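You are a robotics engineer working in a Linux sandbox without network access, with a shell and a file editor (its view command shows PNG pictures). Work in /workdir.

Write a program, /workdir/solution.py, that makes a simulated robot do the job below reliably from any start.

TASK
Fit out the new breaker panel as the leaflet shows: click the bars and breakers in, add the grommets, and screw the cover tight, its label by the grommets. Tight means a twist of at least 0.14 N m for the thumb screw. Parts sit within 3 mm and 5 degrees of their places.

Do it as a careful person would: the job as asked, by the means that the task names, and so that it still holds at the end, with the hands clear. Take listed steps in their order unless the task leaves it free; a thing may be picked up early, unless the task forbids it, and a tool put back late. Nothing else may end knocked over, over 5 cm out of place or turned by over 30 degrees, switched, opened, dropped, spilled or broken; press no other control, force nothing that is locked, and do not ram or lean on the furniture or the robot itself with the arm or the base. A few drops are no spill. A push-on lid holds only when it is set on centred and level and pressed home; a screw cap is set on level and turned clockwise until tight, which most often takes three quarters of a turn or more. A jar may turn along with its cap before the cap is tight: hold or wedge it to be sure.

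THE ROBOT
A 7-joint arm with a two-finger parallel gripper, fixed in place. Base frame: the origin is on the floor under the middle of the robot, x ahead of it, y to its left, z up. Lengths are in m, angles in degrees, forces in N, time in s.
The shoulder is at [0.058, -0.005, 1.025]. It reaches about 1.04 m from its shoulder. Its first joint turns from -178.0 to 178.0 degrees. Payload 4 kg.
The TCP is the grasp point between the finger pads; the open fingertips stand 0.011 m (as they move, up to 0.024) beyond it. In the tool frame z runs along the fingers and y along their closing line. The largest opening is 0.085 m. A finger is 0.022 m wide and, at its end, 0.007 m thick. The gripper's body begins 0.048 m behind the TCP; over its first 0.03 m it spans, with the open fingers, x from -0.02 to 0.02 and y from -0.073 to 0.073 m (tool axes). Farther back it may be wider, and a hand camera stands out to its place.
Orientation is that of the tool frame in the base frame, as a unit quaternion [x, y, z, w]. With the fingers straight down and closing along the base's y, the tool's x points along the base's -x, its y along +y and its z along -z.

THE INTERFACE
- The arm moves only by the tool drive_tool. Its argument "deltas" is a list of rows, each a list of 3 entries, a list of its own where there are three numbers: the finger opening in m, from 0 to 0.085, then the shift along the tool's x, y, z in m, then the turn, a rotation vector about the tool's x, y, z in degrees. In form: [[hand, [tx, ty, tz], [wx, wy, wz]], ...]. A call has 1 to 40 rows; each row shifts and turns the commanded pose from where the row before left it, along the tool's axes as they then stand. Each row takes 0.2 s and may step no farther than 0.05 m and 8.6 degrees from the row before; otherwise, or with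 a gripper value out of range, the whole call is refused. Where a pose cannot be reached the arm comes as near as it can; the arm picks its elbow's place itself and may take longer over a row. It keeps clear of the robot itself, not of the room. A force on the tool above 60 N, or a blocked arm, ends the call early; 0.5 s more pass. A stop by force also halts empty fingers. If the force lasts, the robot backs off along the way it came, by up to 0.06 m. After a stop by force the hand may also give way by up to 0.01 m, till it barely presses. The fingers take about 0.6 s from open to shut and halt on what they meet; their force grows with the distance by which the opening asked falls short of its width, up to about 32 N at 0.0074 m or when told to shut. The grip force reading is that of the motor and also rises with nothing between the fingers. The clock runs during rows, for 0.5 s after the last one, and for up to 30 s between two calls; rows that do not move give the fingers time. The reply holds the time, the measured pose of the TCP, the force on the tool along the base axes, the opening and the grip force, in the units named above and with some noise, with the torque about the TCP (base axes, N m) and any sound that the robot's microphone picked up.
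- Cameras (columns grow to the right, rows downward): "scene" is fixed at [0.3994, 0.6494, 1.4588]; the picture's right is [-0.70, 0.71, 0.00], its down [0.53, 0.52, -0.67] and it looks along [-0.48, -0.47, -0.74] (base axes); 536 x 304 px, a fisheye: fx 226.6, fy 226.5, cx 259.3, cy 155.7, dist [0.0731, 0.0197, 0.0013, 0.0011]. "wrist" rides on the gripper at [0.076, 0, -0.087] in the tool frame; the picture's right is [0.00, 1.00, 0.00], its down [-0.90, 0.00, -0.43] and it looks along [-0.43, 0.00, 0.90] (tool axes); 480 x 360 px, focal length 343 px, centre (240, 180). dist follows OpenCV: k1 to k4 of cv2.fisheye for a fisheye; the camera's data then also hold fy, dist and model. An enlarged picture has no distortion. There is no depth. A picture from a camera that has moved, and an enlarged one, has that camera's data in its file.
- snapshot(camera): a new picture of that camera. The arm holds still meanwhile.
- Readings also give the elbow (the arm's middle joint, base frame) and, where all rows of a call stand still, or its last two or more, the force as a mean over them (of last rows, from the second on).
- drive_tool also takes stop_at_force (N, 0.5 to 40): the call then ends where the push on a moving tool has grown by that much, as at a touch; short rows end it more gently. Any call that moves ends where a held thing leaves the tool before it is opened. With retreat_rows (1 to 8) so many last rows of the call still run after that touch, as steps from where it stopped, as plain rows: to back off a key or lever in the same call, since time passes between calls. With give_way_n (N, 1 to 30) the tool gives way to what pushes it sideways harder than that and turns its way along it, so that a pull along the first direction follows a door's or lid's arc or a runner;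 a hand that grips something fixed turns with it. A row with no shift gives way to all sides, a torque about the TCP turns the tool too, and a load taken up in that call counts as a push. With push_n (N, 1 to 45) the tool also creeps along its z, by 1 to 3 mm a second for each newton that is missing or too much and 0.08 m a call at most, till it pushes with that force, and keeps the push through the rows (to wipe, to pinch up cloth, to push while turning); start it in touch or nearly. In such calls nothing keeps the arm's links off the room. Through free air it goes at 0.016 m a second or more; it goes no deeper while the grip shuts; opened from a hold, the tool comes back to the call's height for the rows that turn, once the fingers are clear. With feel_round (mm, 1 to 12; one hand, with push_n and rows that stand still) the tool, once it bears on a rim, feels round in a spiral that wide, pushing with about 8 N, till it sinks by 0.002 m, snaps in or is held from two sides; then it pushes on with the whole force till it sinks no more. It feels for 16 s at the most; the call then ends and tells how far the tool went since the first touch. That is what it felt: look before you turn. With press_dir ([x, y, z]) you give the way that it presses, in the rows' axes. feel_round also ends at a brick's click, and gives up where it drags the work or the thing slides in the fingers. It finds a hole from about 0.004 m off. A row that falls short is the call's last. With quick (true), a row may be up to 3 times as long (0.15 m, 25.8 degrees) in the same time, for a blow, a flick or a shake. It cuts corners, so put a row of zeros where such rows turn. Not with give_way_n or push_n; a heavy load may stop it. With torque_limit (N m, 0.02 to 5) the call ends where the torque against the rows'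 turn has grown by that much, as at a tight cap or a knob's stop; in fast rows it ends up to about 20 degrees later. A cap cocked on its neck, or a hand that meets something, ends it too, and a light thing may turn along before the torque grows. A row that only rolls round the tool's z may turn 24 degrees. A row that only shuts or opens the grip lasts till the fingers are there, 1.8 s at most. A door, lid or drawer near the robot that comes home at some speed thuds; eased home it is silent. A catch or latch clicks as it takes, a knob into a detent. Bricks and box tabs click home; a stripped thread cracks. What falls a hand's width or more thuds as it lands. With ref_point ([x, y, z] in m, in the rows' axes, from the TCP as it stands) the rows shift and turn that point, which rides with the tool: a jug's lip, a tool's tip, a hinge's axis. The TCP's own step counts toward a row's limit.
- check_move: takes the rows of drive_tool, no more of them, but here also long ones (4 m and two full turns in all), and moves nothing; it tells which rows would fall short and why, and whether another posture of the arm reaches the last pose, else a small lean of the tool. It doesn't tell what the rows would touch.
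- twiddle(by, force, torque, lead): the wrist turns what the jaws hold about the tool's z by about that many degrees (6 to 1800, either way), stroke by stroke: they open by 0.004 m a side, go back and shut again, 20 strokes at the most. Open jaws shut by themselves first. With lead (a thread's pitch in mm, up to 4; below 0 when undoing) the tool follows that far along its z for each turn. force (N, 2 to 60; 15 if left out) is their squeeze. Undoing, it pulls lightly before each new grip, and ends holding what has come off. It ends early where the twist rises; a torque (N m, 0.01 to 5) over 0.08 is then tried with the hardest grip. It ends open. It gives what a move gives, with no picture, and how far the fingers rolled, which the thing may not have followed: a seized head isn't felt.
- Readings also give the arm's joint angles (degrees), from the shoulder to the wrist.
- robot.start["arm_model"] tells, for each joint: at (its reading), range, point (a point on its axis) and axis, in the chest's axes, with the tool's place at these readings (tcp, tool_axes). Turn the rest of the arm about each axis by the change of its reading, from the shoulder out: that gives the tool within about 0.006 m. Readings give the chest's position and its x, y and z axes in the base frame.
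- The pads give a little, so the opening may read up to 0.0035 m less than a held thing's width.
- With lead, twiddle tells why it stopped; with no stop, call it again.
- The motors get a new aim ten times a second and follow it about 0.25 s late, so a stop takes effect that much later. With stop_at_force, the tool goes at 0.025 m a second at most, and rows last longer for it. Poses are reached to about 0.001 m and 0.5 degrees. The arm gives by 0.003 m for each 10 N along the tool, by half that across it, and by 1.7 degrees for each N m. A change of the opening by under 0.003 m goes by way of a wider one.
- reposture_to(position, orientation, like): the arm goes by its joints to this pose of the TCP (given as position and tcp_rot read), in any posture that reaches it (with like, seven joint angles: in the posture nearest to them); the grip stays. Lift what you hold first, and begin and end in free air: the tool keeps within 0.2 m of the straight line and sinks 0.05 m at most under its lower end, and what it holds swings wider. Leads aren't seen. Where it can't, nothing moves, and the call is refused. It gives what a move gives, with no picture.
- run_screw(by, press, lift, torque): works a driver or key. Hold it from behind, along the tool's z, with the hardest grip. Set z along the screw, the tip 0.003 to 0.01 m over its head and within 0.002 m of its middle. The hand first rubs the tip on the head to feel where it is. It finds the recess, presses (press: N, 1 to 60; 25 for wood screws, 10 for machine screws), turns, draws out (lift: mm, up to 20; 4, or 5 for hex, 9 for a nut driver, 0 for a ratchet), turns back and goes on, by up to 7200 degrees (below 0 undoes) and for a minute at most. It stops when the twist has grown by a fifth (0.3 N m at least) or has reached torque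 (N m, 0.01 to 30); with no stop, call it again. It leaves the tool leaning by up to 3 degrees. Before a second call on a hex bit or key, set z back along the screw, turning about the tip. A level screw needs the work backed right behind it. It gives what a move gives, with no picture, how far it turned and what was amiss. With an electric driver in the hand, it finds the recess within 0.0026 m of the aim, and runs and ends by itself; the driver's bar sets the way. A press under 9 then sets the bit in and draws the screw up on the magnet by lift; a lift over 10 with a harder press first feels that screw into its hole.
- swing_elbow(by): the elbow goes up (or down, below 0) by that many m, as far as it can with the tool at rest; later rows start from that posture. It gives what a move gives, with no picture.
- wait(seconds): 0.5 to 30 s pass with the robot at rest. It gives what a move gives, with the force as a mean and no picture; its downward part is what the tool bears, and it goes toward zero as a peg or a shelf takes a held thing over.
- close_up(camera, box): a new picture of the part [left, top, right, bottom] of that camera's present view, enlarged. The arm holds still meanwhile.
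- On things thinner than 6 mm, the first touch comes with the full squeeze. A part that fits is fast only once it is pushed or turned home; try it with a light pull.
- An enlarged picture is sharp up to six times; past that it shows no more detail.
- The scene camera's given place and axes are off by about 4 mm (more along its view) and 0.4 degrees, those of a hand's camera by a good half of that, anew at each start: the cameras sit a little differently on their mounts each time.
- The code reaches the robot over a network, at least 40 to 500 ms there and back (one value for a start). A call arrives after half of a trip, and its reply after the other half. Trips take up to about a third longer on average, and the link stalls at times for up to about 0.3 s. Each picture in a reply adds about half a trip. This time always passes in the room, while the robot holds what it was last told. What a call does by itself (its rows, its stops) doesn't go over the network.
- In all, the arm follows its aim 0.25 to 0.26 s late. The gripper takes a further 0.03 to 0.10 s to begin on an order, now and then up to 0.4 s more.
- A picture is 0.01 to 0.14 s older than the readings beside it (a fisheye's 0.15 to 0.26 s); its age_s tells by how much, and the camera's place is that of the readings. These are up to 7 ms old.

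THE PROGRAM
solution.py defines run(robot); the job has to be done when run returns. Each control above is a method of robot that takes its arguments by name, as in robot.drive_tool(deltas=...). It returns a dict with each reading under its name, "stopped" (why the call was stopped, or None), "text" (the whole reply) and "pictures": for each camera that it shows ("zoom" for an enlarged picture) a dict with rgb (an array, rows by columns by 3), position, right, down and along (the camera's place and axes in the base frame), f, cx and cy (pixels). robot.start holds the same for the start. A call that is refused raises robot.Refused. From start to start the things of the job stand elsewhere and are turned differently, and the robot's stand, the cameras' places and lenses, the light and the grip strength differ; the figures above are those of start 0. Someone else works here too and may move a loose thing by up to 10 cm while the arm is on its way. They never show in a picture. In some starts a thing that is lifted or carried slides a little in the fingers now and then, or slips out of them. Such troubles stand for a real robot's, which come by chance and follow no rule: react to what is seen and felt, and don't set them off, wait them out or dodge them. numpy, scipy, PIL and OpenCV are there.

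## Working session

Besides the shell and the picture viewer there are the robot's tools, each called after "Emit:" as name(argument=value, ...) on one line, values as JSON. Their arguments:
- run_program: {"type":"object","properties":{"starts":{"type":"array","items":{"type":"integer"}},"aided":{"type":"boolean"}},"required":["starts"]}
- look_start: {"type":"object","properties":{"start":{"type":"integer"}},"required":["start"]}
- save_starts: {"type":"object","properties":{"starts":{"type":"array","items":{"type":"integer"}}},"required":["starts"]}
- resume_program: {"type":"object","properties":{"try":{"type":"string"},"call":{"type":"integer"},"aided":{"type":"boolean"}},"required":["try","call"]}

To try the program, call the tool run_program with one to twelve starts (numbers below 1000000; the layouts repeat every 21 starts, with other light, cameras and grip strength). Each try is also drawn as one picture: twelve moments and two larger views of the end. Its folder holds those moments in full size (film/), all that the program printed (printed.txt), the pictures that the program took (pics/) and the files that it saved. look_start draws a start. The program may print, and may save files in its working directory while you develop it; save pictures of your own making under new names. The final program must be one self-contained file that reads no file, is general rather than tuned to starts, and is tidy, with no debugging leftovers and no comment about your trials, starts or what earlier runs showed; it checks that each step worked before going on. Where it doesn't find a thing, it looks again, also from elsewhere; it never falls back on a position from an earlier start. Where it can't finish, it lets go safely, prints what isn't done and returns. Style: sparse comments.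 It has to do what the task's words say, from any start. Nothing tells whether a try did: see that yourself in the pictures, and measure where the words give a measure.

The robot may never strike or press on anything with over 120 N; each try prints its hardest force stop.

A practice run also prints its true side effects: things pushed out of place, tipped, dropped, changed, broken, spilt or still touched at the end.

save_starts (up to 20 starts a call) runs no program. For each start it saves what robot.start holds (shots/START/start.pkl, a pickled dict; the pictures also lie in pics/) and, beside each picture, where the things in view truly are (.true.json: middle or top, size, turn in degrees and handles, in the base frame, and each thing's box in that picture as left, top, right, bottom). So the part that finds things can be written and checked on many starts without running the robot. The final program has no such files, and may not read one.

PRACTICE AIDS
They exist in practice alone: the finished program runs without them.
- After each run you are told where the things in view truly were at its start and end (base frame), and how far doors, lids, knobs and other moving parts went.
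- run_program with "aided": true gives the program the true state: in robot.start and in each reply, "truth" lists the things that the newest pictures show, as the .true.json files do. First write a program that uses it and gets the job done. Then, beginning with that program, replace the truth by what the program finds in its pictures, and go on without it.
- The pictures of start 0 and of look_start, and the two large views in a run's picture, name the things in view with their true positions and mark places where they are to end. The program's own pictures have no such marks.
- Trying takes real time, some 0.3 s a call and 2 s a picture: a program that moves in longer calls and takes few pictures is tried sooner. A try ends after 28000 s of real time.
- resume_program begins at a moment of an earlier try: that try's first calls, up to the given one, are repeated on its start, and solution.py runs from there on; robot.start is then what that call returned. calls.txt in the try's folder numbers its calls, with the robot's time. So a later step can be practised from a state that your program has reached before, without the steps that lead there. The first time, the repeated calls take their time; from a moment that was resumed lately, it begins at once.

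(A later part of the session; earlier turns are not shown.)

```bash
cd /workdir; cat src/d_arm.py
```

```text
# ---------------------------------------------------------------- arm

DOWN = np.diag([-1.0, 1.0, -1.0])
STILL = [0.0, 0.0, 0.0]


class Arm:
    """Turns poses into rows and keeps track of the commanded pose."""

    def __init__(self, robot):
        self.robot, start = robot, robot.start
        self.mount, self.bias, self.tone = Pose(), EYE, TABLE_TONE
        self.read(start)
        self.aim, self.opening = self.pose, 0.085
        points = np.array(start['arm_model']['point']) + start['chest position']
        self.shoulder = np.r_[points[0, :2], points[1, 2]]
        self.upper, self.fore = np.linalg.norm(points[3] - points[1]), np.linalg.norm(points[5] - points[3])
        self.wrist = np.linalg.norm(points[5] - start['position']) - 0.002
        self.lens = self.pose.inverse() * camera_pose(start['pictures']['wrist'])

    @property
    def pose(self):
        return Pose(self.reading.p, self.bias @ self.reading.R)

    def read(self, reply):
        self.reading = Pose(reply['position'], Rotation.from_quat(reply['tcp_rot']).as_matrix())
        self.width, self.joints = reply['gripper_width'], np.array(reply['joint angles'])
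        self.force = np.array(reply.get('mean force', reply['wrist_force']))
        self.moment = np.array(reply['moment'])
        self.stopped, self.heard = reply['stopped'] or '', str(reply.get('heard', ''))
        return reply

    def posture(self, poses):
        """Joint angles with the elbow up, and the shoulder's distance from the wrist."""
        x, z = poses.R[..., 0], poses.R[..., 2]
        w = poses.p - z * self.wrist - self.shoulder
        span, a, b = np.linalg.norm(w, axis=-1), self.upper, self.fore
        bend = np.degrees(np.arccos(np.clip((span ** 2 - a * a - b * b) / (2 * a * b), -1, 1)))
        lift = between(w, UP) - np.degrees(np.arccos(np.clip((a * a + span ** 2 - b * b) / (2 * a * span), -1, 1)))
        pan = np.degrees(np.arctan2(w[..., 1], w[..., 0]))
        frame = about(2, pan) @ about(1, lift + bend)
        v = np.einsum('...i,...ij->...j', z, frame)
        twist, pitch = np.degrees(np.arctan2(v[..., 1], v[..., 0])), between(v, UP)
        v = np.einsum('...i,...ij->...j', -x, frame @ about(2, twist) @ about(1, pitch))
        roll = -np.degrees(np.arctan2(v[..., 1], v[..., 0]))
        return np.stack([pan, lift, 0 * pan, bend, -twist, pitch, roll], -1), span

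    def strain(self, poses):
        """0 for an easy pose, over 1 for one out of reach."""
        q, span = self.posture(poses)
        full = self.upper + self.fore
        terms = [(span - full + 0.036) / 0.03, (q[..., 3] - 122) / 16, (q[..., 5] - 100) / 13, (28 - q[..., 5]) / 18,
                 (np.abs(q[..., 4]) - 85) / 35, (np.abs(q[..., 6]) - 135) / 27, (2 - q[..., 1]) / 25]
        return np.maximum(np.max(terms, 0), 0)

    def drawn_in(self, poses, span):
        """The poses, moved level toward the shoulder where the wrist would be farther from it than the span."""
        w = poses.p - poses.R[..., 2] * self.wrist - self.shoulder
        span = np.maximum(span, self.upper + self.fore - 0.008)
        excess = np.maximum(np.hypot(w[:, 0], w[:, 1]) - np.sqrt(np.maximum(span ** 2 - w[:, 2] ** 2, 0)), 0)
        return poses.moved(-unit(w * [1, 1, 0]) * excess[:, None])

    def line(self, start, end, count):
        """Poses from start to end, rolling the way that the last joint allows."""
        lean = swing(start.R[:, 2], end.R[:, 2])
        rest = (turn(lean) @ start.R).T @ end.R
        roll = np.degrees(np.arctan2(rest[1, 0], rest[0, 0]))
        t = np.linspace(0, 1, 13)

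        def at(t, roll):
            return Pose(start.p + np.outer(t, end.p - start.p), turn(np.outer(t, lean)) @ start.R @ about(2, t * roll))

        last = np.unwrap(self.posture(at(t, roll))[0][:, 6], period=360)
        if abs(last[-1]) > 180 and abs(roll) > 20:
            roll -= 360 * np.sign(roll)
        return self.drawn_in(at(np.linspace(0, 1, count + 1), roll), self.posture(Pose.stack([start, end]))[1].max())

    def route(self, stops, start=None, step=0.045, angle=8.2):
        """The poses that the rows lead through, the start first."""
        poses = [Pose.stack([start or self.aim])]
        for end in stops:
            begin = poses[-1][-1]
            rough = self.line(begin, end, 12)
            turned = angle_of(transposed(rough.R[:-1]) @ rough.R[1:]).max() * 12
            count = int(max(12 * np.linalg.norm(np.diff(rough.p, axis=0), axis=1).max() / step, turned / angle)) + 1
            poses.append(self.line(begin, end, count)[1:])
        return Pose.join(poses)

    def follow(self, route, settle=0, grips=(), **options):
        """Drives along a route that begins at the commanded pose; True if nothing stopped it.
        grips lists after how many rows the fingers go to a new opening."""
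        steps = route[:-1].inverse() * route[1:]
        rows, grips, heard = [], dict(grips), ''
        for i, (shift, twist) in enumerate(zip(steps.p, turn_vector(steps.R))):
            if i in grips:
                self.opening = grips[i]
                rows.append([self.opening, STILL, STILL])
            rows.append([self.opening, shift.tolist(), twist.tolist()])
        rows += [[self.opening, STILL, STILL]] * settle
        for first in range(0, len(rows), 40):
            self.read(self.robot.drive_tool(deltas=rows[first:first + 40], **options))
            heard = self.heard = heard + self.heard
            if self.stopped:
                self.aim = self.pose
                return False
        self.aim = route[-1]
        if np.linalg.norm(self.force) < 7 and not options:
            off = self.pose.p - self.aim.p
            note('off', route.p[-1] - route.p[0], off, turn_vector(self.pose.R @ self.aim.R.T), self.bias, settle, self.joints)
            if np.linalg.norm(off) > 0.006 or angle_of(self.pose.R @ self.aim.R.T) > 3:
                self.aim, self.stopped = self.pose, 'fell short'
                return False
            self.aim = Pose(self.aim.p + 0.25 * off, turn(0.25 * turn_vector(self.pose.R @ self.aim.R.T)) @ self.aim.R)
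        return True

    def move(self, *stops, step=0.045, angle=8.2, settle=0, **options):
        return self.follow(self.route(stops, step=step, angle=angle), settle, **options)

    def home_in(self, target, within=0.0004, tries=5):
        """Corrects the tool's pose by its readings, in free air."""
        for _ in range(tries):
            off, twist = target.p - self.pose.p, turn_vector(target.R @ self.pose.R.T)
            if np.linalg.norm(off * [1, 1, 0.5]) < within and np.linalg.norm(twist) < 900 * within:
                break
            self.aim = self.pose
            if not self.move(Pose(self.pose.p + 0.7 * off, turn(0.7 * twist) @ self.pose.R), step=0.01, settle=1):
                return False
        self.aim = self.pose
        return True

    def hold_still(self, rows=2):
        self.read(self.robot.drive_tool(deltas=[[self.opening, STILL, STILL]] * rows))

    def feel_down(self, force, width):
        """Presses straight down and feels round for a way in."""
        reply = self.read(self.robot.drive_tool(deltas=[[self.opening, STILL, STILL]] * 3, push_n=force, feel_round=width,
                                                press_dir=(self.pose.R.T @ -UP).tolist()))
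        log('  feel', reply['text'][:400].replace('\n', ' | '))
        self.aim = self.pose

    def grip(self, opening):
        self.opening = float(np.clip(opening, 0, 0.085))
        self.hold_still(1)

    def reposture(self, pose):
        like = self.posture(pose)[0]
        try:
            self.read(self.robot.reposture_to(position=pose.p.tolist(), like=like.tolist(),
                                              orientation=Rotation.from_matrix(pose.R).as_quat().tolist()))
        except self.robot.Refused:
            return False
        self.aim = self.pose if self.stopped else pose
        return not self.stopped

    def picture(self, target=None, size=None):
        """A wrist picture, or an enlarged one of size metres about the target."""
        if target is not None:
            q = (self.pose * self.lens * self.mount).inverse().of(target)
            info = self.robot.start['pictures']['wrist']
            full = np.array(info['rgb'].shape[1::-1], float)
            half = full / 2 * np.clip(size / q[2] * info['f'] / full[1], 0.2, 1)
            centre = np.clip(q[:2] / q[2] * info['f'] + [info['cx'], info['cy']], half, full - half)
            if half[0] < 0.42 * full[0]:
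                box = np.r_[centre - half, centre + half].round().astype(int).tolist()
                return View(self.robot.close_up(camera='wrist', box=box)['pictures']['zoom'], self)
        return View(self.robot.snapshot(camera='wrist')['pictures']['wrist'], self)

    def viewpoint(self, target, distance, heading, lean=0, roll=0):
        """The tool's pose for a camera that looks at the target, leaning from plumb toward heading."""
        tool = about(2, heading + 180) @ DOWN
        level = turn(swing((tool @ self.lens.R)[:, 2], -UP)) @ tool
        R = turn(about(2, heading)[:, 1] * -lean) @ about(2, roll) @ level
        return Pose(target - (R @ self.lens.R)[:, 2] * distance - R @ self.lens.p, R)
```

```bash
cd /workdir; cat src/e_scene.py
```

```text
# ---------------------------------------------------------------- looking round

TABLE_HEIGHT = 0.74
STOCK = ((LEAFLET, 1), (COVER, 1), (STRIP, 1), (DOUBLE, 1), (RED_20, 3), (BLUE_15, 3), (YELLOW_GF, 2), (MAIN, 1),
         (GROUND_BAR, 1), (NEUTRAL_BAR, 1), (GROMMET, 3), (SCREW, 4), (REST, 2))
FIXTURES = (LEAFLET, STRIP, REST)
UNSEEN_PARTS = Solids.of([(-650, 650, -275, 400, 0, 90)])
UNSEEN_LEAFLET = Solids.of([(-330, 380, 105, 400, 0, 130), (-330, 380, 170, 400, 0, 270)])
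RISES = np.array([0, 6, 13, 21, 30, 40, 52, 66, 82, 100, 125, 155, 190, 240, 300]) * MM
TOUR = ((-380, 100, 420), (-380, -120, 420), (-100, -170, 360), (150, -170, 360), (430, -100, 450), (430, 50, 450))
WIDE_TOUR = tuple((x, y, 340) for y, xs in ((-170, range(-520, 521, 208)), (20, range(520, -521, -208)), (230, (-520, -320, 480)))
                  for x in xs)


class Failure(Exception):
    """The job cannot go on."""


class Mishap(Exception):
    """A step went wrong, and another try may mend it."""


class Thing:
    """pose is None while it is lost; last is where to look first."""

    def __init__(self, shape):
        self.shape, self.pose, self.last, self.views = shape, None, None, []
        self.placed = self.fast = False

    @property
    def middle(self):
        return self.pose.of(self.shape.middle)

    def lose(self):
        if self.pose is not None and not self.fast:
            self.last, self.pose, self.placed, self.views = self.middle, None, False, []


class Sighting:
    """A pose fitted to pictures, and how well they bear it out."""

    def __init__(self, evidence, pose, slack, reaches):
        shape = evidence.shape
        self.pose, fits = align(shape, pose, evidence.views, slack, reaches)
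        colour, self.area, edge, length = evidence.terms(Pose.stack([self.pose]), None)[:, 0]
        self.fit, self.colour, self.edge = fits.mean(), colour / (self.area + 1e-9), edge / (length + 1e-9)
        self.merit = np.sum(fits - 0.4) / len(shape.edges) + 0.5 * colour / shape.skin[:, 6].sum()
        self.share = len(fits) / len(shape.edges)
        self.sound = self.fit > 0.58 and self.edge > 0.28 and self.colour > 0.05


class Scout:
    """Knows where things are, and moves the hand among them."""

    def __init__(self, robot):
        self.arm, self.random = Arm(robot), np.random.default_rng(1)
        self.panel, self.table, self.surveyed = None, TABLE_HEIGHT, False
        self.things = [Thing(shape) for shape, count in STOCK for _ in range(count)]

    def known(self, *without):
        return [thing for thing in self.things if thing.pose is not None and thing not in without]

    def solids(self, *without):
        if self.panel is None:
            return Solids.of([(-2000, 2000, -2000, 2000, 0, self.table / MM + 150)])
        fixed = [PANEL.solids, BENCH] + [UNSEEN_PARTS] * (not self.surveyed) + [UNSEEN_LEAFLET] * (self.things[0].pose is None)
        return Solids.join([Solids.join(fixed).at(self.panel)] + [t.shape.solids.at(t.pose) for t in self.known(*without)])

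    def scenery(self, *without):
        return Solids.join([PANEL.looks.at(self.panel), BENCH.at(self.panel)]
                           + [t.shape.looks.at(t.pose) for t in self.known(*without)])

    def on_panel(self, x, y, z=0):
        return self.panel.of(np.array([x, y, z]) * MM)

    def from_edge(self, points):
        """How far points are inside the bench's outline."""
        top = BENCH[:1].at(self.panel)
        return (top.half[0] - np.abs((points - top.centre[0]) @ top.R[0]))[..., :2].min(-1)

    def passable(self, route, body, world, margin):
        """Whether the route is in reach and keeps the margin; straight over its ends, their own room will do."""
        strain = self.arm.strain(route)
        if strain.max() > max(1, strain[0] + 0.05):
            return False
        gap = gaps(body, route, world, margin + MM).min(1)
        sweep = np.linalg.norm(np.diff(route.of(body.centre)[..., :2], axis=0), axis=-1).min(1)
        gone = np.r_[0, np.cumsum(sweep + 0.0004 * angle_of(transposed(route.R[:-1]) @ route.R[1:]))]
        wanted = np.minimum(margin, np.minimum(gap[0] + 0.4 * gone, gap[-1] + 0.4 * (gone[-1] - gone)))
        return bool(np.all(gap >= wanted - 3e-4))

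    def arch(self, stops, body, world, margin, spread):
        """A way along the stops, lifted no higher than it takes to clear the world."""
        arm = self.arm
        legs = [arm.route([b], a, 0.02, 8)[1:] for a, b in zip(stops, stops[1:])]
        base, corners = Pose.join([Pose.stack(stops[:1])] + legs), np.cumsum([len(leg) for leg in legs])
        spans, z = arm.posture(base)[1], base.p[:, 2].copy()
        waiting, needs = np.arange(len(base)), np.full(len(base), -np.inf)
        for rise in RISES:
            clear = gaps(body, arm.drawn_in(base[waiting].raised(rise), spans[waiting]), world, margin + MM).min(1) > margin
            needs[waiting[clear]] = z[waiting[clear]] + rise if rise else -np.inf
            waiting = waiting[~clear]
            if not len(waiting):
                break
        else:
            return None
        z, bends = np.maximum(z, maximum_filter1d(needs, spread)), [0]
        while bends[-1] < len(z) - 1:
            slopes = (z[bends[-1] + 1:] - z[bends[-1]]) / np.arange(1, len(z) - bends[-1])
            bends.append(bends[-1] + 1 + np.nonzero(slopes > slopes.max() - 1e-6)[0][-1])
        index = np.union1d(bends, corners)
        lifted = arm.drawn_in(base[index].moved(np.outer(np.interp(index, bends, z[bends]) - base.p[index, 2], UP)), spans[index])
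        return [lifted[i] for i in range(len(index)) if i or z[0] > base.p[0, 2]] + stops[-1:] * int(z[-1] > base.p[-1, 2])

    def way(self, end, body, world, margin=0.015, start=None, laden=False):
        """The stops of a short and clear way, or None."""
        arm, start = self.arm, start or self.arm.aim
        half, plans = arm.line(start, end, 2)[1], [[start, end], [start, start.backed(0.05), end.backed(0.05), end]]
        for radius, turns in itertools.product((0.66, 0.56, 0.46), ([half.R], [plumb(half.R)], [plumb(start.R), plumb(end.R)])):
            hub = np.r_[arm.shoulder[:2] + unit((half.p - arm.shoulder)[:2]) * radius, half.p[2]]
            plans.append([start] + [Pose(hub, R) for R in turns] + [end])

        def length(stops):
            poses = Pose.stack(stops)
            overboard = max(0.05 - self.from_edge(poses.p[1:]).min(), 0) if laden else 0
            return np.linalg.norm(np.diff(poses.p, axis=0), axis=1).sum() + 0.01 * len(stops) + 10 * overboard

        if self.passable(arm.route([end], start, 0.01, 4), body, world, margin):
            return [end]
        for plan, spread in itertools.product(sorted(plans, key=length), (3, 11)):
            stops = self.arch(plan, body, world, margin + 0.004, spread)
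            if stops and self.passable(arm.route(stops, start, 0.01, 4), body, world, margin):
                return stops
        return None

    def travel(self, end, settle=2):
        """Takes the empty hand to a pose."""
        arm = self.arm
        for _ in range(3):
            stops = self.way(end, hand_shape(max(arm.opening, arm.width)), self.solids())
            if stops is None:
                return False
            if arm.move(*stops, settle=settle):
                return True
            log('travel stopped', arm.stopped)
            if arm.stopped != 'fell short':
                arm.move(arm.aim.backed(0.02).raised(0.01))
        return False

    def viewpoints(self, target, distance, leans, others=()):
        """Clear poses that look at the target, the handiest and most unlike the other views first."""
        arm = self.arm
        poses = Pose.stack([arm.viewpoint(target, distance, heading, lean, roll) for lean in leans
                            for heading in range(0, 360, 30) for roll in range(0, 360 if lean else 1, 45)])
        strain, world = arm.strain(poses), self.solids()
        room = gaps(hand_shape(arm.opening), poses, world, 0.04).min(1)
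        keep = (strain < 0.7) & (room > 0.016)
        poses, cost = poses[keep], (strain + 20 * (0.04 - room))[keep]
        eyes = (poses * arm.lens).p
        cost += np.linalg.norm(poses.p - arm.aim.p, axis=1) + angle_of(poses.R @ arm.aim.R.T) / 150
        cost += np.abs(arm.posture(poses)[0][:, 6] - arm.joints[6]) / 400
        for view in others:
            cost += 1.5 * np.maximum(1 - between(eyes - target, view.pose.p - target) / 45, 0)
        cost += [3 * (world.distances(np.linspace(target + UP * 0.012, eye, 12)[2:]).min() < 0.002) for eye in eyes]
        return [poses[i] for i in np.argsort(cost)]

    def look_at(self, target, distance, leans=(15, 30), others=(), size=None):
        for extra in (0, 0.07, 0.15):
            for pose in self.viewpoints(target, distance + extra, leans + (40, 50) * (extra > 0), others)[:4]:
                if self.travel(pose):
                    return self.arm.picture(target if size else None, size)
        return self.arm.picture()

    def unfold(self):
        """Brings the arm into the elbow-up posture that the plans assume."""
        arm = self.arm
        heading = np.degrees(np.arctan2(*(arm.pose.p - arm.shoulder)[1::-1]))
        pose = self.overview(np.clip(heading, -35, 15))
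        if abs(arm.joints[2]) > 8 and abs(arm.joints[0] - heading) > 90 or not arm.move(pose):
            arm.reposture(pose)
        if abs(arm.joints[2]) > 8:
            arm.reposture(pose)

    def overview(self, heading):
        return self.arm.viewpoint(np.r_[about(2, heading)[:2, 0] * 0.66, self.table], 0.52, heading, 12)

    def fit_panel(self, views):
        for view in views:
            view.expect(Solids.of([(-3000, 3000, -3000, 3000, 0, self.table / MM, WOOD)]))
        found = Evidence(PANEL, views, self.random).search(
            lambda n: about(2, self.random.uniform(0, 360, n)), Floor(self.table), lambda p: p[:, 0] > 0.1, 5000)
        slack = (0.01, 0.01, 0.003, 0.005, 0.005, 0.1)
        fits = [align(PANEL, pose, views, slack, (8, 5, 3, 2, 1.5, 1)) for pose in found[:3]]
        if not fits:
            return None, 0
        best = max(fits, key=lambda fit: fit[1].mean())[0]
        fits += [align(PANEL, best * Pose([x * PITCH * MM, 0, 0]), views, slack, (4, 3, 2, 1)) for x in (-1, -0.5, 0.5, 1)]
        return max(((pose, fit.mean()) for pose, fit in fits), key=lambda fit: fit[1])

    def find_panel(self):
        arm = self.arm
        self.unfold()
        here = np.degrees(np.arctan2(*arm.pose.p[1::-1]))
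        for heading in sorted((-35, 15), key=lambda h: abs(h - here)) + [-10, -60, 40, -85, 65]:
            self.travel(self.overview(heading))
            view = arm.picture()
            pose, fit = self.fit_panel([view])
            log('panel fit', fit)
            if fit > 0.6 and view.shows(pose.of(PANEL.corners)).mean() > 0.7:
                self.panel, arm.tone = pose, view.tone
                views = self.calibrate(view)
                if views:
                    return views
                self.panel, self.table, arm.mount, arm.bias = None, TABLE_HEIGHT, Pose(), EYE
        raise Failure("the panel's box was not found")

    def calibrate(self, first):
        """Measures the box and the camera's seat on the hand together, from unlike views."""
        arm, views = self.arm, [first]
        for _ in range(5):
            poses = self.viewpoints(self.on_panel(0, 0, 40), 0.31, (10, 25, 38), views)
            unlike = [min(angle_of(pose.R @ view.tool.R.T) for view in views) for pose in poses]
            for i in sorted(range(len(poses)), key=lambda i: i / len(poses) - min(unlike[i], 80) / 60)[:6]:
                if self.travel(poses[i], settle=3):
                    views.append(arm.picture())
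                    break
        slack = (0.01, 0.01, 0.003, 0.002, 0.002, 0.1)
        for reaches in ((10, 7, 5, 4, 3, 3), (3, 2, 1.5, 1, 0.7, 0.5, 0.5)):
            pose, fit = align(PANEL, self.panel, views, slack, reaches, calibrate=True)
            self.panel = Pose(pose.p, about(2, pose.yaw))
        self.table, arm.tone = self.panel.p[2] - 0.0004, np.median([view.tone for view in views], 0)
        log('calibrated', fit.mean(), self.panel.p, self.panel.yaw, arm.mount.p * 1000, turn_vector(arm.mount.R), turn_vector(arm.bias))
        arm.aim = arm.pose
        return views if fit.mean() > 0.72 else None

    def evidence(self, shape, views, *without):
        world = self.scenery(*without)
        return Evidence(shape, [view.expect(world) for view in views], self.random)

    def slack(self, shape, pose):
        if shape in (COVER, LEAFLET) or abs(pose.of(shape.corners)[:, 2].min() - self.table) > 1e-4:
            return FREE
        return (0.01, 0.01, 0.003) + FLAT[3:] if shape is SCREW and pose.R[2, 2] > 0.99 else FLAT

    def sight(self, evidence, pose, twins=()):
        """The best fit of the shape near the pose, or near a turn of it that looks much the same."""
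        shape, slack = evidence.shape, self.slack(evidence.shape, pose)
        found = [Sighting(evidence, pose, slack, (12, 8, 5, 4) * (shape in (COVER, LEAFLET)) + (3, 2, 1.5, 1, 0.7))]
        for R in twins:
            twin = shape.turned(found[0].pose, R)
            if slack is not FREE:
                twin = shape.resting(*twin.of(shape.middle)[:2], self.table, twin.R)
            found.append(Sighting(evidence, twin, slack, (2, 1.5, 1, 0.7)))
        return max(found, key=lambda sighting: sighting.merit)

    def take_stock(self, views):
        """Looks in the pictures for all that is not found yet, standing as it is set out."""
        for shape, _ in STOCK:
            wanted = [thing for thing in self.things if thing.shape is shape and thing.pose is None]
            if not wanted:
                continue
            evidence, spread = self.evidence(shape, views), 6 if shape in FIXTURES else 180
            poses = evidence.search(lambda n: about(2, self.panel.yaw + self.random.uniform(-spread, spread, n)) @ shape.rests[0],
                                    Floor(self.table + 0.012 * (shape is COVER)), lambda p: self.from_edge(p) > -0.03,
                                    1500 * len(wanted) + 1000, 3 * len(wanted) + 2)
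            found = [self.sight(evidence, pose, [R for R in shape.twins if R[2, 2] > 0.9]) for pose in poses]
            for seen in sorted(found, key=lambda seen: -seen.merit):
                log(' stock', shape.name, self.panel.inverse().of(seen.pose.p) / MM, seen.fit, seen.colour, seen.edge, seen.merit, seen.share, self.intrusion(shape, seen.pose) / MM, len(wanted) and seen.sound and self.intrusion(shape, seen.pose) < 0.004)
                if wanted and seen.sound and self.intrusion(shape, seen.pose) < 0.004:
                    wanted.pop(0).pose = seen.pose

    def intrusion(self, shape, pose):
        """How deep the shape would stand in the box or in a known thing; screws stand in the strip."""
        others = [t.shape.solids.at(t.pose) for t in self.known() if (shape, t.shape) != (SCREW, STRIP)]
        return -gaps(shape.solids, Pose.stack([pose]), Solids.join([PANEL.solids.at(self.panel)] + others)).min()

    def lost(self):
        return [thing for thing in self.things if thing.pose is None and thing.shape not in FIXTURES]

    def survey(self):
        views = self.find_panel()
        views += [self.look_at(self.on_panel(x, y), distance * MM) for x, y, distance in TOUR]
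        views.append(self.look_at(self.on_panel(0, 200, 150), 0.42, (40, 50)))
        self.take_stock(views)
        for first in range(0, len(WIDE_TOUR), 3):
            if self.lost():
                views = views[:6] + [self.look_at(self.on_panel(x, y), distance * MM, (10, 20))
                                     for x, y, distance in WIDE_TOUR[first:first + 3]]
                self.take_stock(views)
        self.surveyed = True

    def any_turns(self, shape, flat):
        def turns(n):
            R = about(2, self.random.uniform(0, 360, n)) @ shape.rests[self.random.integers(len(shape.rests), size=n)]
            return R if flat else turn(self.random.normal(size=(n, 3)) * [25, 25, 0]) @ R
        return turns

    def hunt(self, thing, views, centre, radius):
        """Sightings of a thing that may lie in any way, on the bench or on other things; the best first."""
        shape, evidence = thing.shape, self.evidence(thing.shape, views, thing)

        def within(points):
            return np.linalg.norm((points - centre)[:, :2], axis=1) < radius

        heaps = Floor(self.table, self.solids(thing), centre)
        poses = evidence.search(self.any_turns(shape, True), Floor(self.table), within, 5000, 8)[:3]
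        poses += evidence.search(self.any_turns(shape, False), heaps, within, 8000, 10, tumble=True)[:4]
        found = [self.sight(evidence, shape.levelled(pose, self.table) or pose, shape.twins) for pose in poses]
        for seen in found:
            log(' hunt', shape.name, self.panel.inverse().of(seen.pose.of(shape.middle)) / MM, seen.pose.R[2], seen.fit, seen.colour, seen.edge, seen.area * 1e6)
        return sorted(found, key=lambda seen: -seen.merit)

    def look_twice(self, target, distance):
        first = self.look_at(target, distance, (15, 25))
        return [first, self.look_at(target, distance, (15, 25), [first])]

    def review(self, views, centre, radius, *without):
        """Gives up the places of things near the centre that the pictures no longer bear out."""
        for thing in self.known(*without):
            if thing.shape not in FIXTURES and not thing.fast and np.linalg.norm(thing.middle - centre) < radius \
                    and any(view.shows(thing.middle, 25) for view in views):
                seen = Sighting(self.evidence(thing.shape, views, thing), thing.pose, FLAT, (3, 2, 1.5, 1))
                log(' review', thing.shape.name, len(views), seen.share, seen.fit, seen.colour, seen.edge, (seen.pose.p - thing.pose.p) / MM)
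                if seen.share > 0.2 * len(views) and seen.fit < 0.42 and seen.edge < 0.2:
                    thing.lose()

    def seek(self, thing):
        """Finds a lost thing: first round where it was, then all over the bench."""
        self.arm.grip(0.085)
        shape, big = thing.shape, thing.shape.radius
        spots = [np.r_[thing.last[:2], self.table + 0.03]] * 2 if thing.last is not None else []
        for spot in spots + [self.on_panel(x, y, 30) for x, y, _ in WIDE_TOUR]:
            views = self.look_twice(spot, 0.3 + big)
            self.review(views, spot, 0.25)
            for rough in self.hunt(thing, views, spot, 0.2)[:2]:
                if rough.fit > 0.5 and rough.colour > 0.1:
                    thing.pose = rough.pose
                    views = self.look_twice(thing.middle, 0.17 + big)
                    found = self.hunt(thing, views, thing.middle, 0.03 + big)
                    found.append(self.sight(self.evidence(shape, views, thing), rough.pose, shape.twins))
                    best = max(found, key=lambda seen: seen.merit)
                    thing.pose, thing.views = best.pose if best.sound else None, views
                    if best.sound:
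                        keep(self, 'found', views[-1], shape, best.pose)
                        return
        raise Failure(f'a {shape.name} is nowhere to be found')

    def measure(self, thing):
        """Measures a thing from two sides."""
        views = self.look_twice(thing.middle, 0.2 + thing.shape.radius)
        seen = self.sight(self.evidence(thing.shape, views, thing), thing.pose)
        log(' measure', thing.shape.name, seen.fit, seen.colour, seen.edge, (seen.pose.p - thing.pose.p) @ self.panel.R / MM, turn_vector(seen.pose.R @ thing.pose.R.T) @ self.panel.R)
        keep(self, 'measure', views[-1], thing.shape, seen.pose)
        if not seen.sound:
            thing.lose()
            raise Mishap(f'the {thing.shape.name} is not where it was')
        thing.pose, thing.views = seen.pose, views
```

```bash
cd /workdir; cat src/f_grips.py
```

```text
# ---------------------------------------------------------------- grips

ROOM = 0.003


class Grips:
    """The ways to hold a shape: poses of the tool in the shape's frame, with their widths and costs.
    A pinch is a closing axis, the block between the pads, the pads' offsets, the area that suffices and a penalty."""

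    def __init__(self, shape, pinches, step=15):
        parts = [self.sample(shape, step, *pinch) for pinch in pinches]
        self.poses = Pose.join([part[0] for part in parts])
        self.width, self.cost, self.central = [np.concatenate([part[i] for part in parts]) for i in (1, 2, 3)]

    @staticmethod
    def sample(shape, step, axis, block, offsets, enough, penalty, balance=None):
        low, high = np.sort(np.reshape(block, (3, 2))).T * MM
        width, centre = (high - low)[axis], (low + high) / 2
        ticks = [[a + 1e-4] if i == axis else np.arange(a + MM / 2, b, MM) for i, (a, b) in enumerate(zip(low, high))]
        face = np.array(list(itertools.product(*ticks)))
        face = face[shape.solids.distances(face).min(1) < 0.0004] - centre
        z = -EYE[2 if axis < 2 else 0]
        depths, lines, poses, costs = np.arange(38, 1.9, -0.5) * MM, [], [], []
        for angle, side, offset in itertools.product(np.arange(0, 360, step), (1, -1), np.array(offsets) * MM):
            R = about(axis, angle) @ np.c_[np.cross(side * EYE[axis], z), side * EYE[axis], z]
            x, _, along = (face @ R).T
            under = np.abs(x - offset) < 0.011
            if under.any() and (shape.rests[:, 2] @ shape.same @ R[:, 2]).min() < -0.3:
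                tips = along[under].min() + depths
                covered = along[under] < tips[:, None]
                area = covered.sum(1)
                spots = covered @ face[under] / np.maximum(area, 1)[:, None]
                aside = np.abs(spots @ R[:, 0]) / 0.04 if balance is None else np.abs(spots[:, 1 - axis] - balance) / 0.004
                keep = (area > enough * (0.3 if balance is None else 0.12)) & (area < 1.6 * enough) & (aside < 1.5)
                keep &= tips < along[under].max() + 0.006
                poses.append(Pose(centre + np.outer(tips - fingertip(width), R[:, 2]) + offset * R[:, 0],
                                  np.tile(R, (len(tips), 1, 1)))[keep])
                costs.append(penalty + (2.5 * np.maximum(1 - area / enough, 0) ** 2 + aside)[keep])
                lines += [(len(poses), offset == 0)] * keep.sum()
        poses, costs, (lines, central) = Pose.join(poses), np.concatenate(costs), np.array(lines).T
        keep = gaps(hand_shape(width + 0.002), poses, shape.solids, 0.002).min(1) > 0.0004
        keep &= gaps(hand_shape(width + 0.002)[4:], poses, shape.solids, 0.003).min(1) > 0.002
        keep = np.concatenate([np.nonzero(keep & (lines == line))[0][::4 if balance is None else 2] for line in np.unique(lines)])
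        return poses[keep], np.full(len(keep), width), costs[keep], central[keep] > 0


@functools.cache
def grips_of(shape):
    if shape is COVER:
        offsets = np.arange(-12, 13, 3)
        ends = [(0, block, offsets, 70, 1.5, 0.004) for block in mirrored(115, 160, -23, 23, 0, 3, y=(1,))]
        sides = [(1, block, offsets, 70, 1.5, 0) for block in mirrored(-115, 115, 23, 95, 0, 3, x=(1,))]
        return Grips(shape, [(1, HANDLE, (-16, -8, 0, 8, 16), 380, 0), (0, HANDLE, (-6, 0, 6), 120, 1.5)] + ends + sides, 7.5)
    if shape is SCREW:
        return Grips(shape, [(1, (-2, 2, -9.5, 9.5, 14, 28), (-5, 0, 5), 44, 0)])
    if shape is GROMMET:
        block = (-15, 15, -6.5, 6.5, 0, 24)
        return Grips(shape, [(1, block, (-5, 0, 5), 300, 0), (0, block, (0,), 110, 0.3), (2, block, (0,), 170, 0.3)])
    if shape in (GROUND_BAR, NEUTRAL_BAR):
        return Grips(shape, [(axis, (-70, 70, -6, 6, 0, 14), (-54, -36, -20, -8, 0, 8, 20, 36, 54), 220, 0) for axis in (1, 2)])
    w = shape.solids.half[0, 0] / MM
    return Grips(shape, [(1, (-w, w, -22, 22, 49.5, 60), (-8, -6, -4, 0, 4, 6, 8), 150, 0),
                         (1, (-w, w, -38, 38, 0, 49.5), (-12, -6, 0, 6, 12), 300, 0.6),
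                         (0, (-w, w, -38, 38, 0, 60), (-28, -14, 0, 14, 28), 400, 0.2),
                         (2, (-w, w, -3, 22, 0, 60), (-4, 0, 4), 250, 1)])


class Move:
    """One pick and put: the tool's pose in the thing's frame, and where the thing goes."""

    def __init__(self, hold, width, target, final):
        self.hold, self.width, self.target, self.final = hold, width, target, final


class Planner(Scout):
    STAGE_COST = 3

    def room(self, tools, width, world, opened=ROOM):
        """The least gap of the hand, shut and open at the poses and open on its way there."""
        wide, least = hand_shape(min(width + 2 * opened, 0.085)), np.full(len(tools), 0.008)
        for body, back in ((hand_shape(width + 0.001)[:4], 0), (wide, 0), (wide, 0.022), (wide, 0.045)):
            live = np.nonzero(least > 0.0008)[0]
            gap = gaps(body, tools[live].backed(back), world, 0.011)
            gap[:, 4:] -= 0.003
            least[live] = np.minimum(least[live], gap.min(1))
        return least

    def options(self, shape, poses, world, lean=70, lift=0.05, among=True):
        """The cost of every grip at each pose and symmetry; infinite where the hand can't go."""
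        grips = grips_of(shape)
        frames = poses.R[:, None] @ shape.same
        down, askew = [frames[..., 2, :] @ grips.poses.R[..., i].T for i in (2, 1)]
        index = np.array(np.nonzero((-down > np.cos(np.radians(lean))) & (np.abs(askew) < 0.8) & among))
        n, i, g = index
        tools = poses[n] * Pose(shape.middle - shape.same[i] @ shape.middle, shape.same[i]) * grips.poses[g]
        strain = np.maximum(self.arm.strain(tools), self.arm.strain(tools.raised(lift)))
        costs = np.full(down.shape, np.inf)
        for width in np.unique(grips.width):
            live = np.nonzero((strain < 0.97) & (grips.width[g] == width))[0]
            if len(live):
                room, where = self.room(tools[live], width, world), tuple(index[:, live])
                cost = grips.cost[g[live]] + 1.5 * strain[live] ** 2 + 2 * (1 + down[where]) + 4 * askew[where] ** 2
                costs[where] = np.where(room > 0.0008, cost + (np.maximum(0.005 - room, 0) / 0.0035) ** 2, np.inf)
        return costs

    def stages(self, thing, world):
        """Poses at free places of the bench where the thing could be set down for a new grip."""
        shape = thing.shape
        spots = np.array([self.on_panel(x, y, 12) for x in range(-600, 601, 25) for y in range(-200, 351, 25)])
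        lying = world[world.corners()[..., 2].max(1) > self.table + 0.002]
        room = np.minimum(lying.distances(spots).min(1), self.from_edge(spots) - 0.03) - shape.radius
        cost = 2 * np.linalg.norm(spots - thing.middle, axis=1) + 25 * np.maximum(0.07 - room, 0) + 100 * (room < 0.01)
        cost += 6 * np.maximum(np.abs(np.linalg.norm((spots - self.arm.shoulder)[:, :2], axis=1) - 0.53) - 0.04, 0)
        turns = np.zeros((0, 3, 3))
        for rest, yaw in itertools.product(shape.rests[shape is SCREW:], range(0, 360, 30)):
            if not (shape.apart(turns, about(2, yaw) @ rest) < 10).any():
                turns = np.concatenate([turns, [about(2, yaw) @ rest]])
        poses = []
        for _ in range(2):
            spot = spots[np.argmin(cost)]
            cost[np.linalg.norm(spots - spot, axis=1) < 0.12] += 10
            poses += [shape.resting(*spot[:2], self.table + 0.008 * (shape is COVER), R) for R in turns]
        poses = Pose.stack(poses)
        return poses[gaps(shape.solids, poses, lying).min(1) > 0.004]

    def load(self, shape, hold, width):
        return Solids.join([hand_shape(width + 0.001), shape.solids.at(hold.inverse())])

    def choose(self, thing, here, targets, costs, hover, world):
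        """The cheapest move for which there is a way; only the first target is the final one."""
        shape, grips, arm = thing.shape, grips_of(thing.shape), self.arm
        total = here.min(0) + costs.min(1) + np.linalg.norm(targets.p - thing.pose.p, axis=1)[:, None]
        best = np.argsort(total, axis=None)[:400]
        n, g = np.unravel_index(best[np.isfinite(total.ravel()[best])], total.shape)
        holds = Pose(shape.middle - shape.same @ shape.middle, shape.same) * grips.poses[g[:, None]]
        picks, puts = thing.pose * holds, targets[n[:, None]] * holds
        rolls = np.abs(arm.posture(picks)[0][:, :, None, 6] - arm.posture(puts)[0][:, None, :, 6])
        total = here.T[g][:, :, None] + costs[n, :, g][:, None] + rolls / 200
        total += np.linalg.norm(targets.p[n] - thing.pose.p, axis=1)[:, None, None]
        for _ in range(8):
            if not np.isfinite(total).any():
                break
            k, i, j = np.unravel_index(total.argmin(), total.shape)
            move = Move(holds[k, i], grips.width[g[k]], puts[k, j] * holds[k, i].inverse(), n[k] == 0)
            end = puts[k, j].moved(hover if move.final else UP * 0.012)
            if self.way(end, self.load(shape, move.hold, move.width), world, 0.008, picks[k, i], laden=True):
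                log('move', shape.name, 'final' if move.final else self.panel.inverse().of(move.target.p) / MM, 'cost', total.min(), 'w', move.width, 'hold', move.hold.p / MM, move.hold.R[:, 2], 'lean', between(picks[k, i].R[:, 2], -UP), between(puts[k, j].R[:, 2], -UP))
                return move
            log('  no way', total.min(), move.width, move.hold.p / MM, arm.posture(picks[k, i])[0], arm.posture(end)[0], arm.strain(picks[k, i]), arm.strain(end))
            alike = (angle_of(picks.R @ picks.R[k, i].T) < 20)[:, :, None] & (angle_of(puts.R @ puts.R[k, j].T) < 20)[:, None]
            total[alike & (n == n[k])[:, None, None]] = np.inf
        return None

    def plan(self, thing, goal, hover, lean, lift, graze=0):
        """The next move toward the goal: straight there, or to a place where a better grip can be had.
        With graze, the fingertips may touch what the thing lies on."""
        shape, world = thing.shape, self.solids(thing)
        here = self.options(shape, Pose.stack([thing.pose]), world.at(Pose(-UP * graze)))[0]
        there = self.options(shape, Pose.stack([goal]), world, lean, lift)
        if not np.isfinite(here).any():
            return None
        if (here.min(0) + there[0].min(0)).min() < there.min() + 1.5 * self.STAGE_COST:
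            move = self.choose(thing, here, Pose.stack([goal]), there, hover, world)
            if move:
                return move
        stages = self.stages(thing, world)
        if not len(stages):
            return None
        among = grips_of(shape).central & (grips_of(shape).cost < 1.2)
        for ends in here, there[0]:
            among[np.argsort(ends.min(0))[:120]] = True
        costs = self.options(shape, stages, world, 62, 0.03, among)
        least, holding = costs.min(1), there[0].min(0)
        for _ in range(3):
            onward = (least + holding).min(1) + self.STAGE_COST
            holding = np.minimum(holding, (least + onward[:, None]).min(0))
        return self.choose(thing, here, Pose.join([Pose.stack([goal]), stages]),
                           np.concatenate([there, costs + onward[:, None, None]]), hover, world)
```

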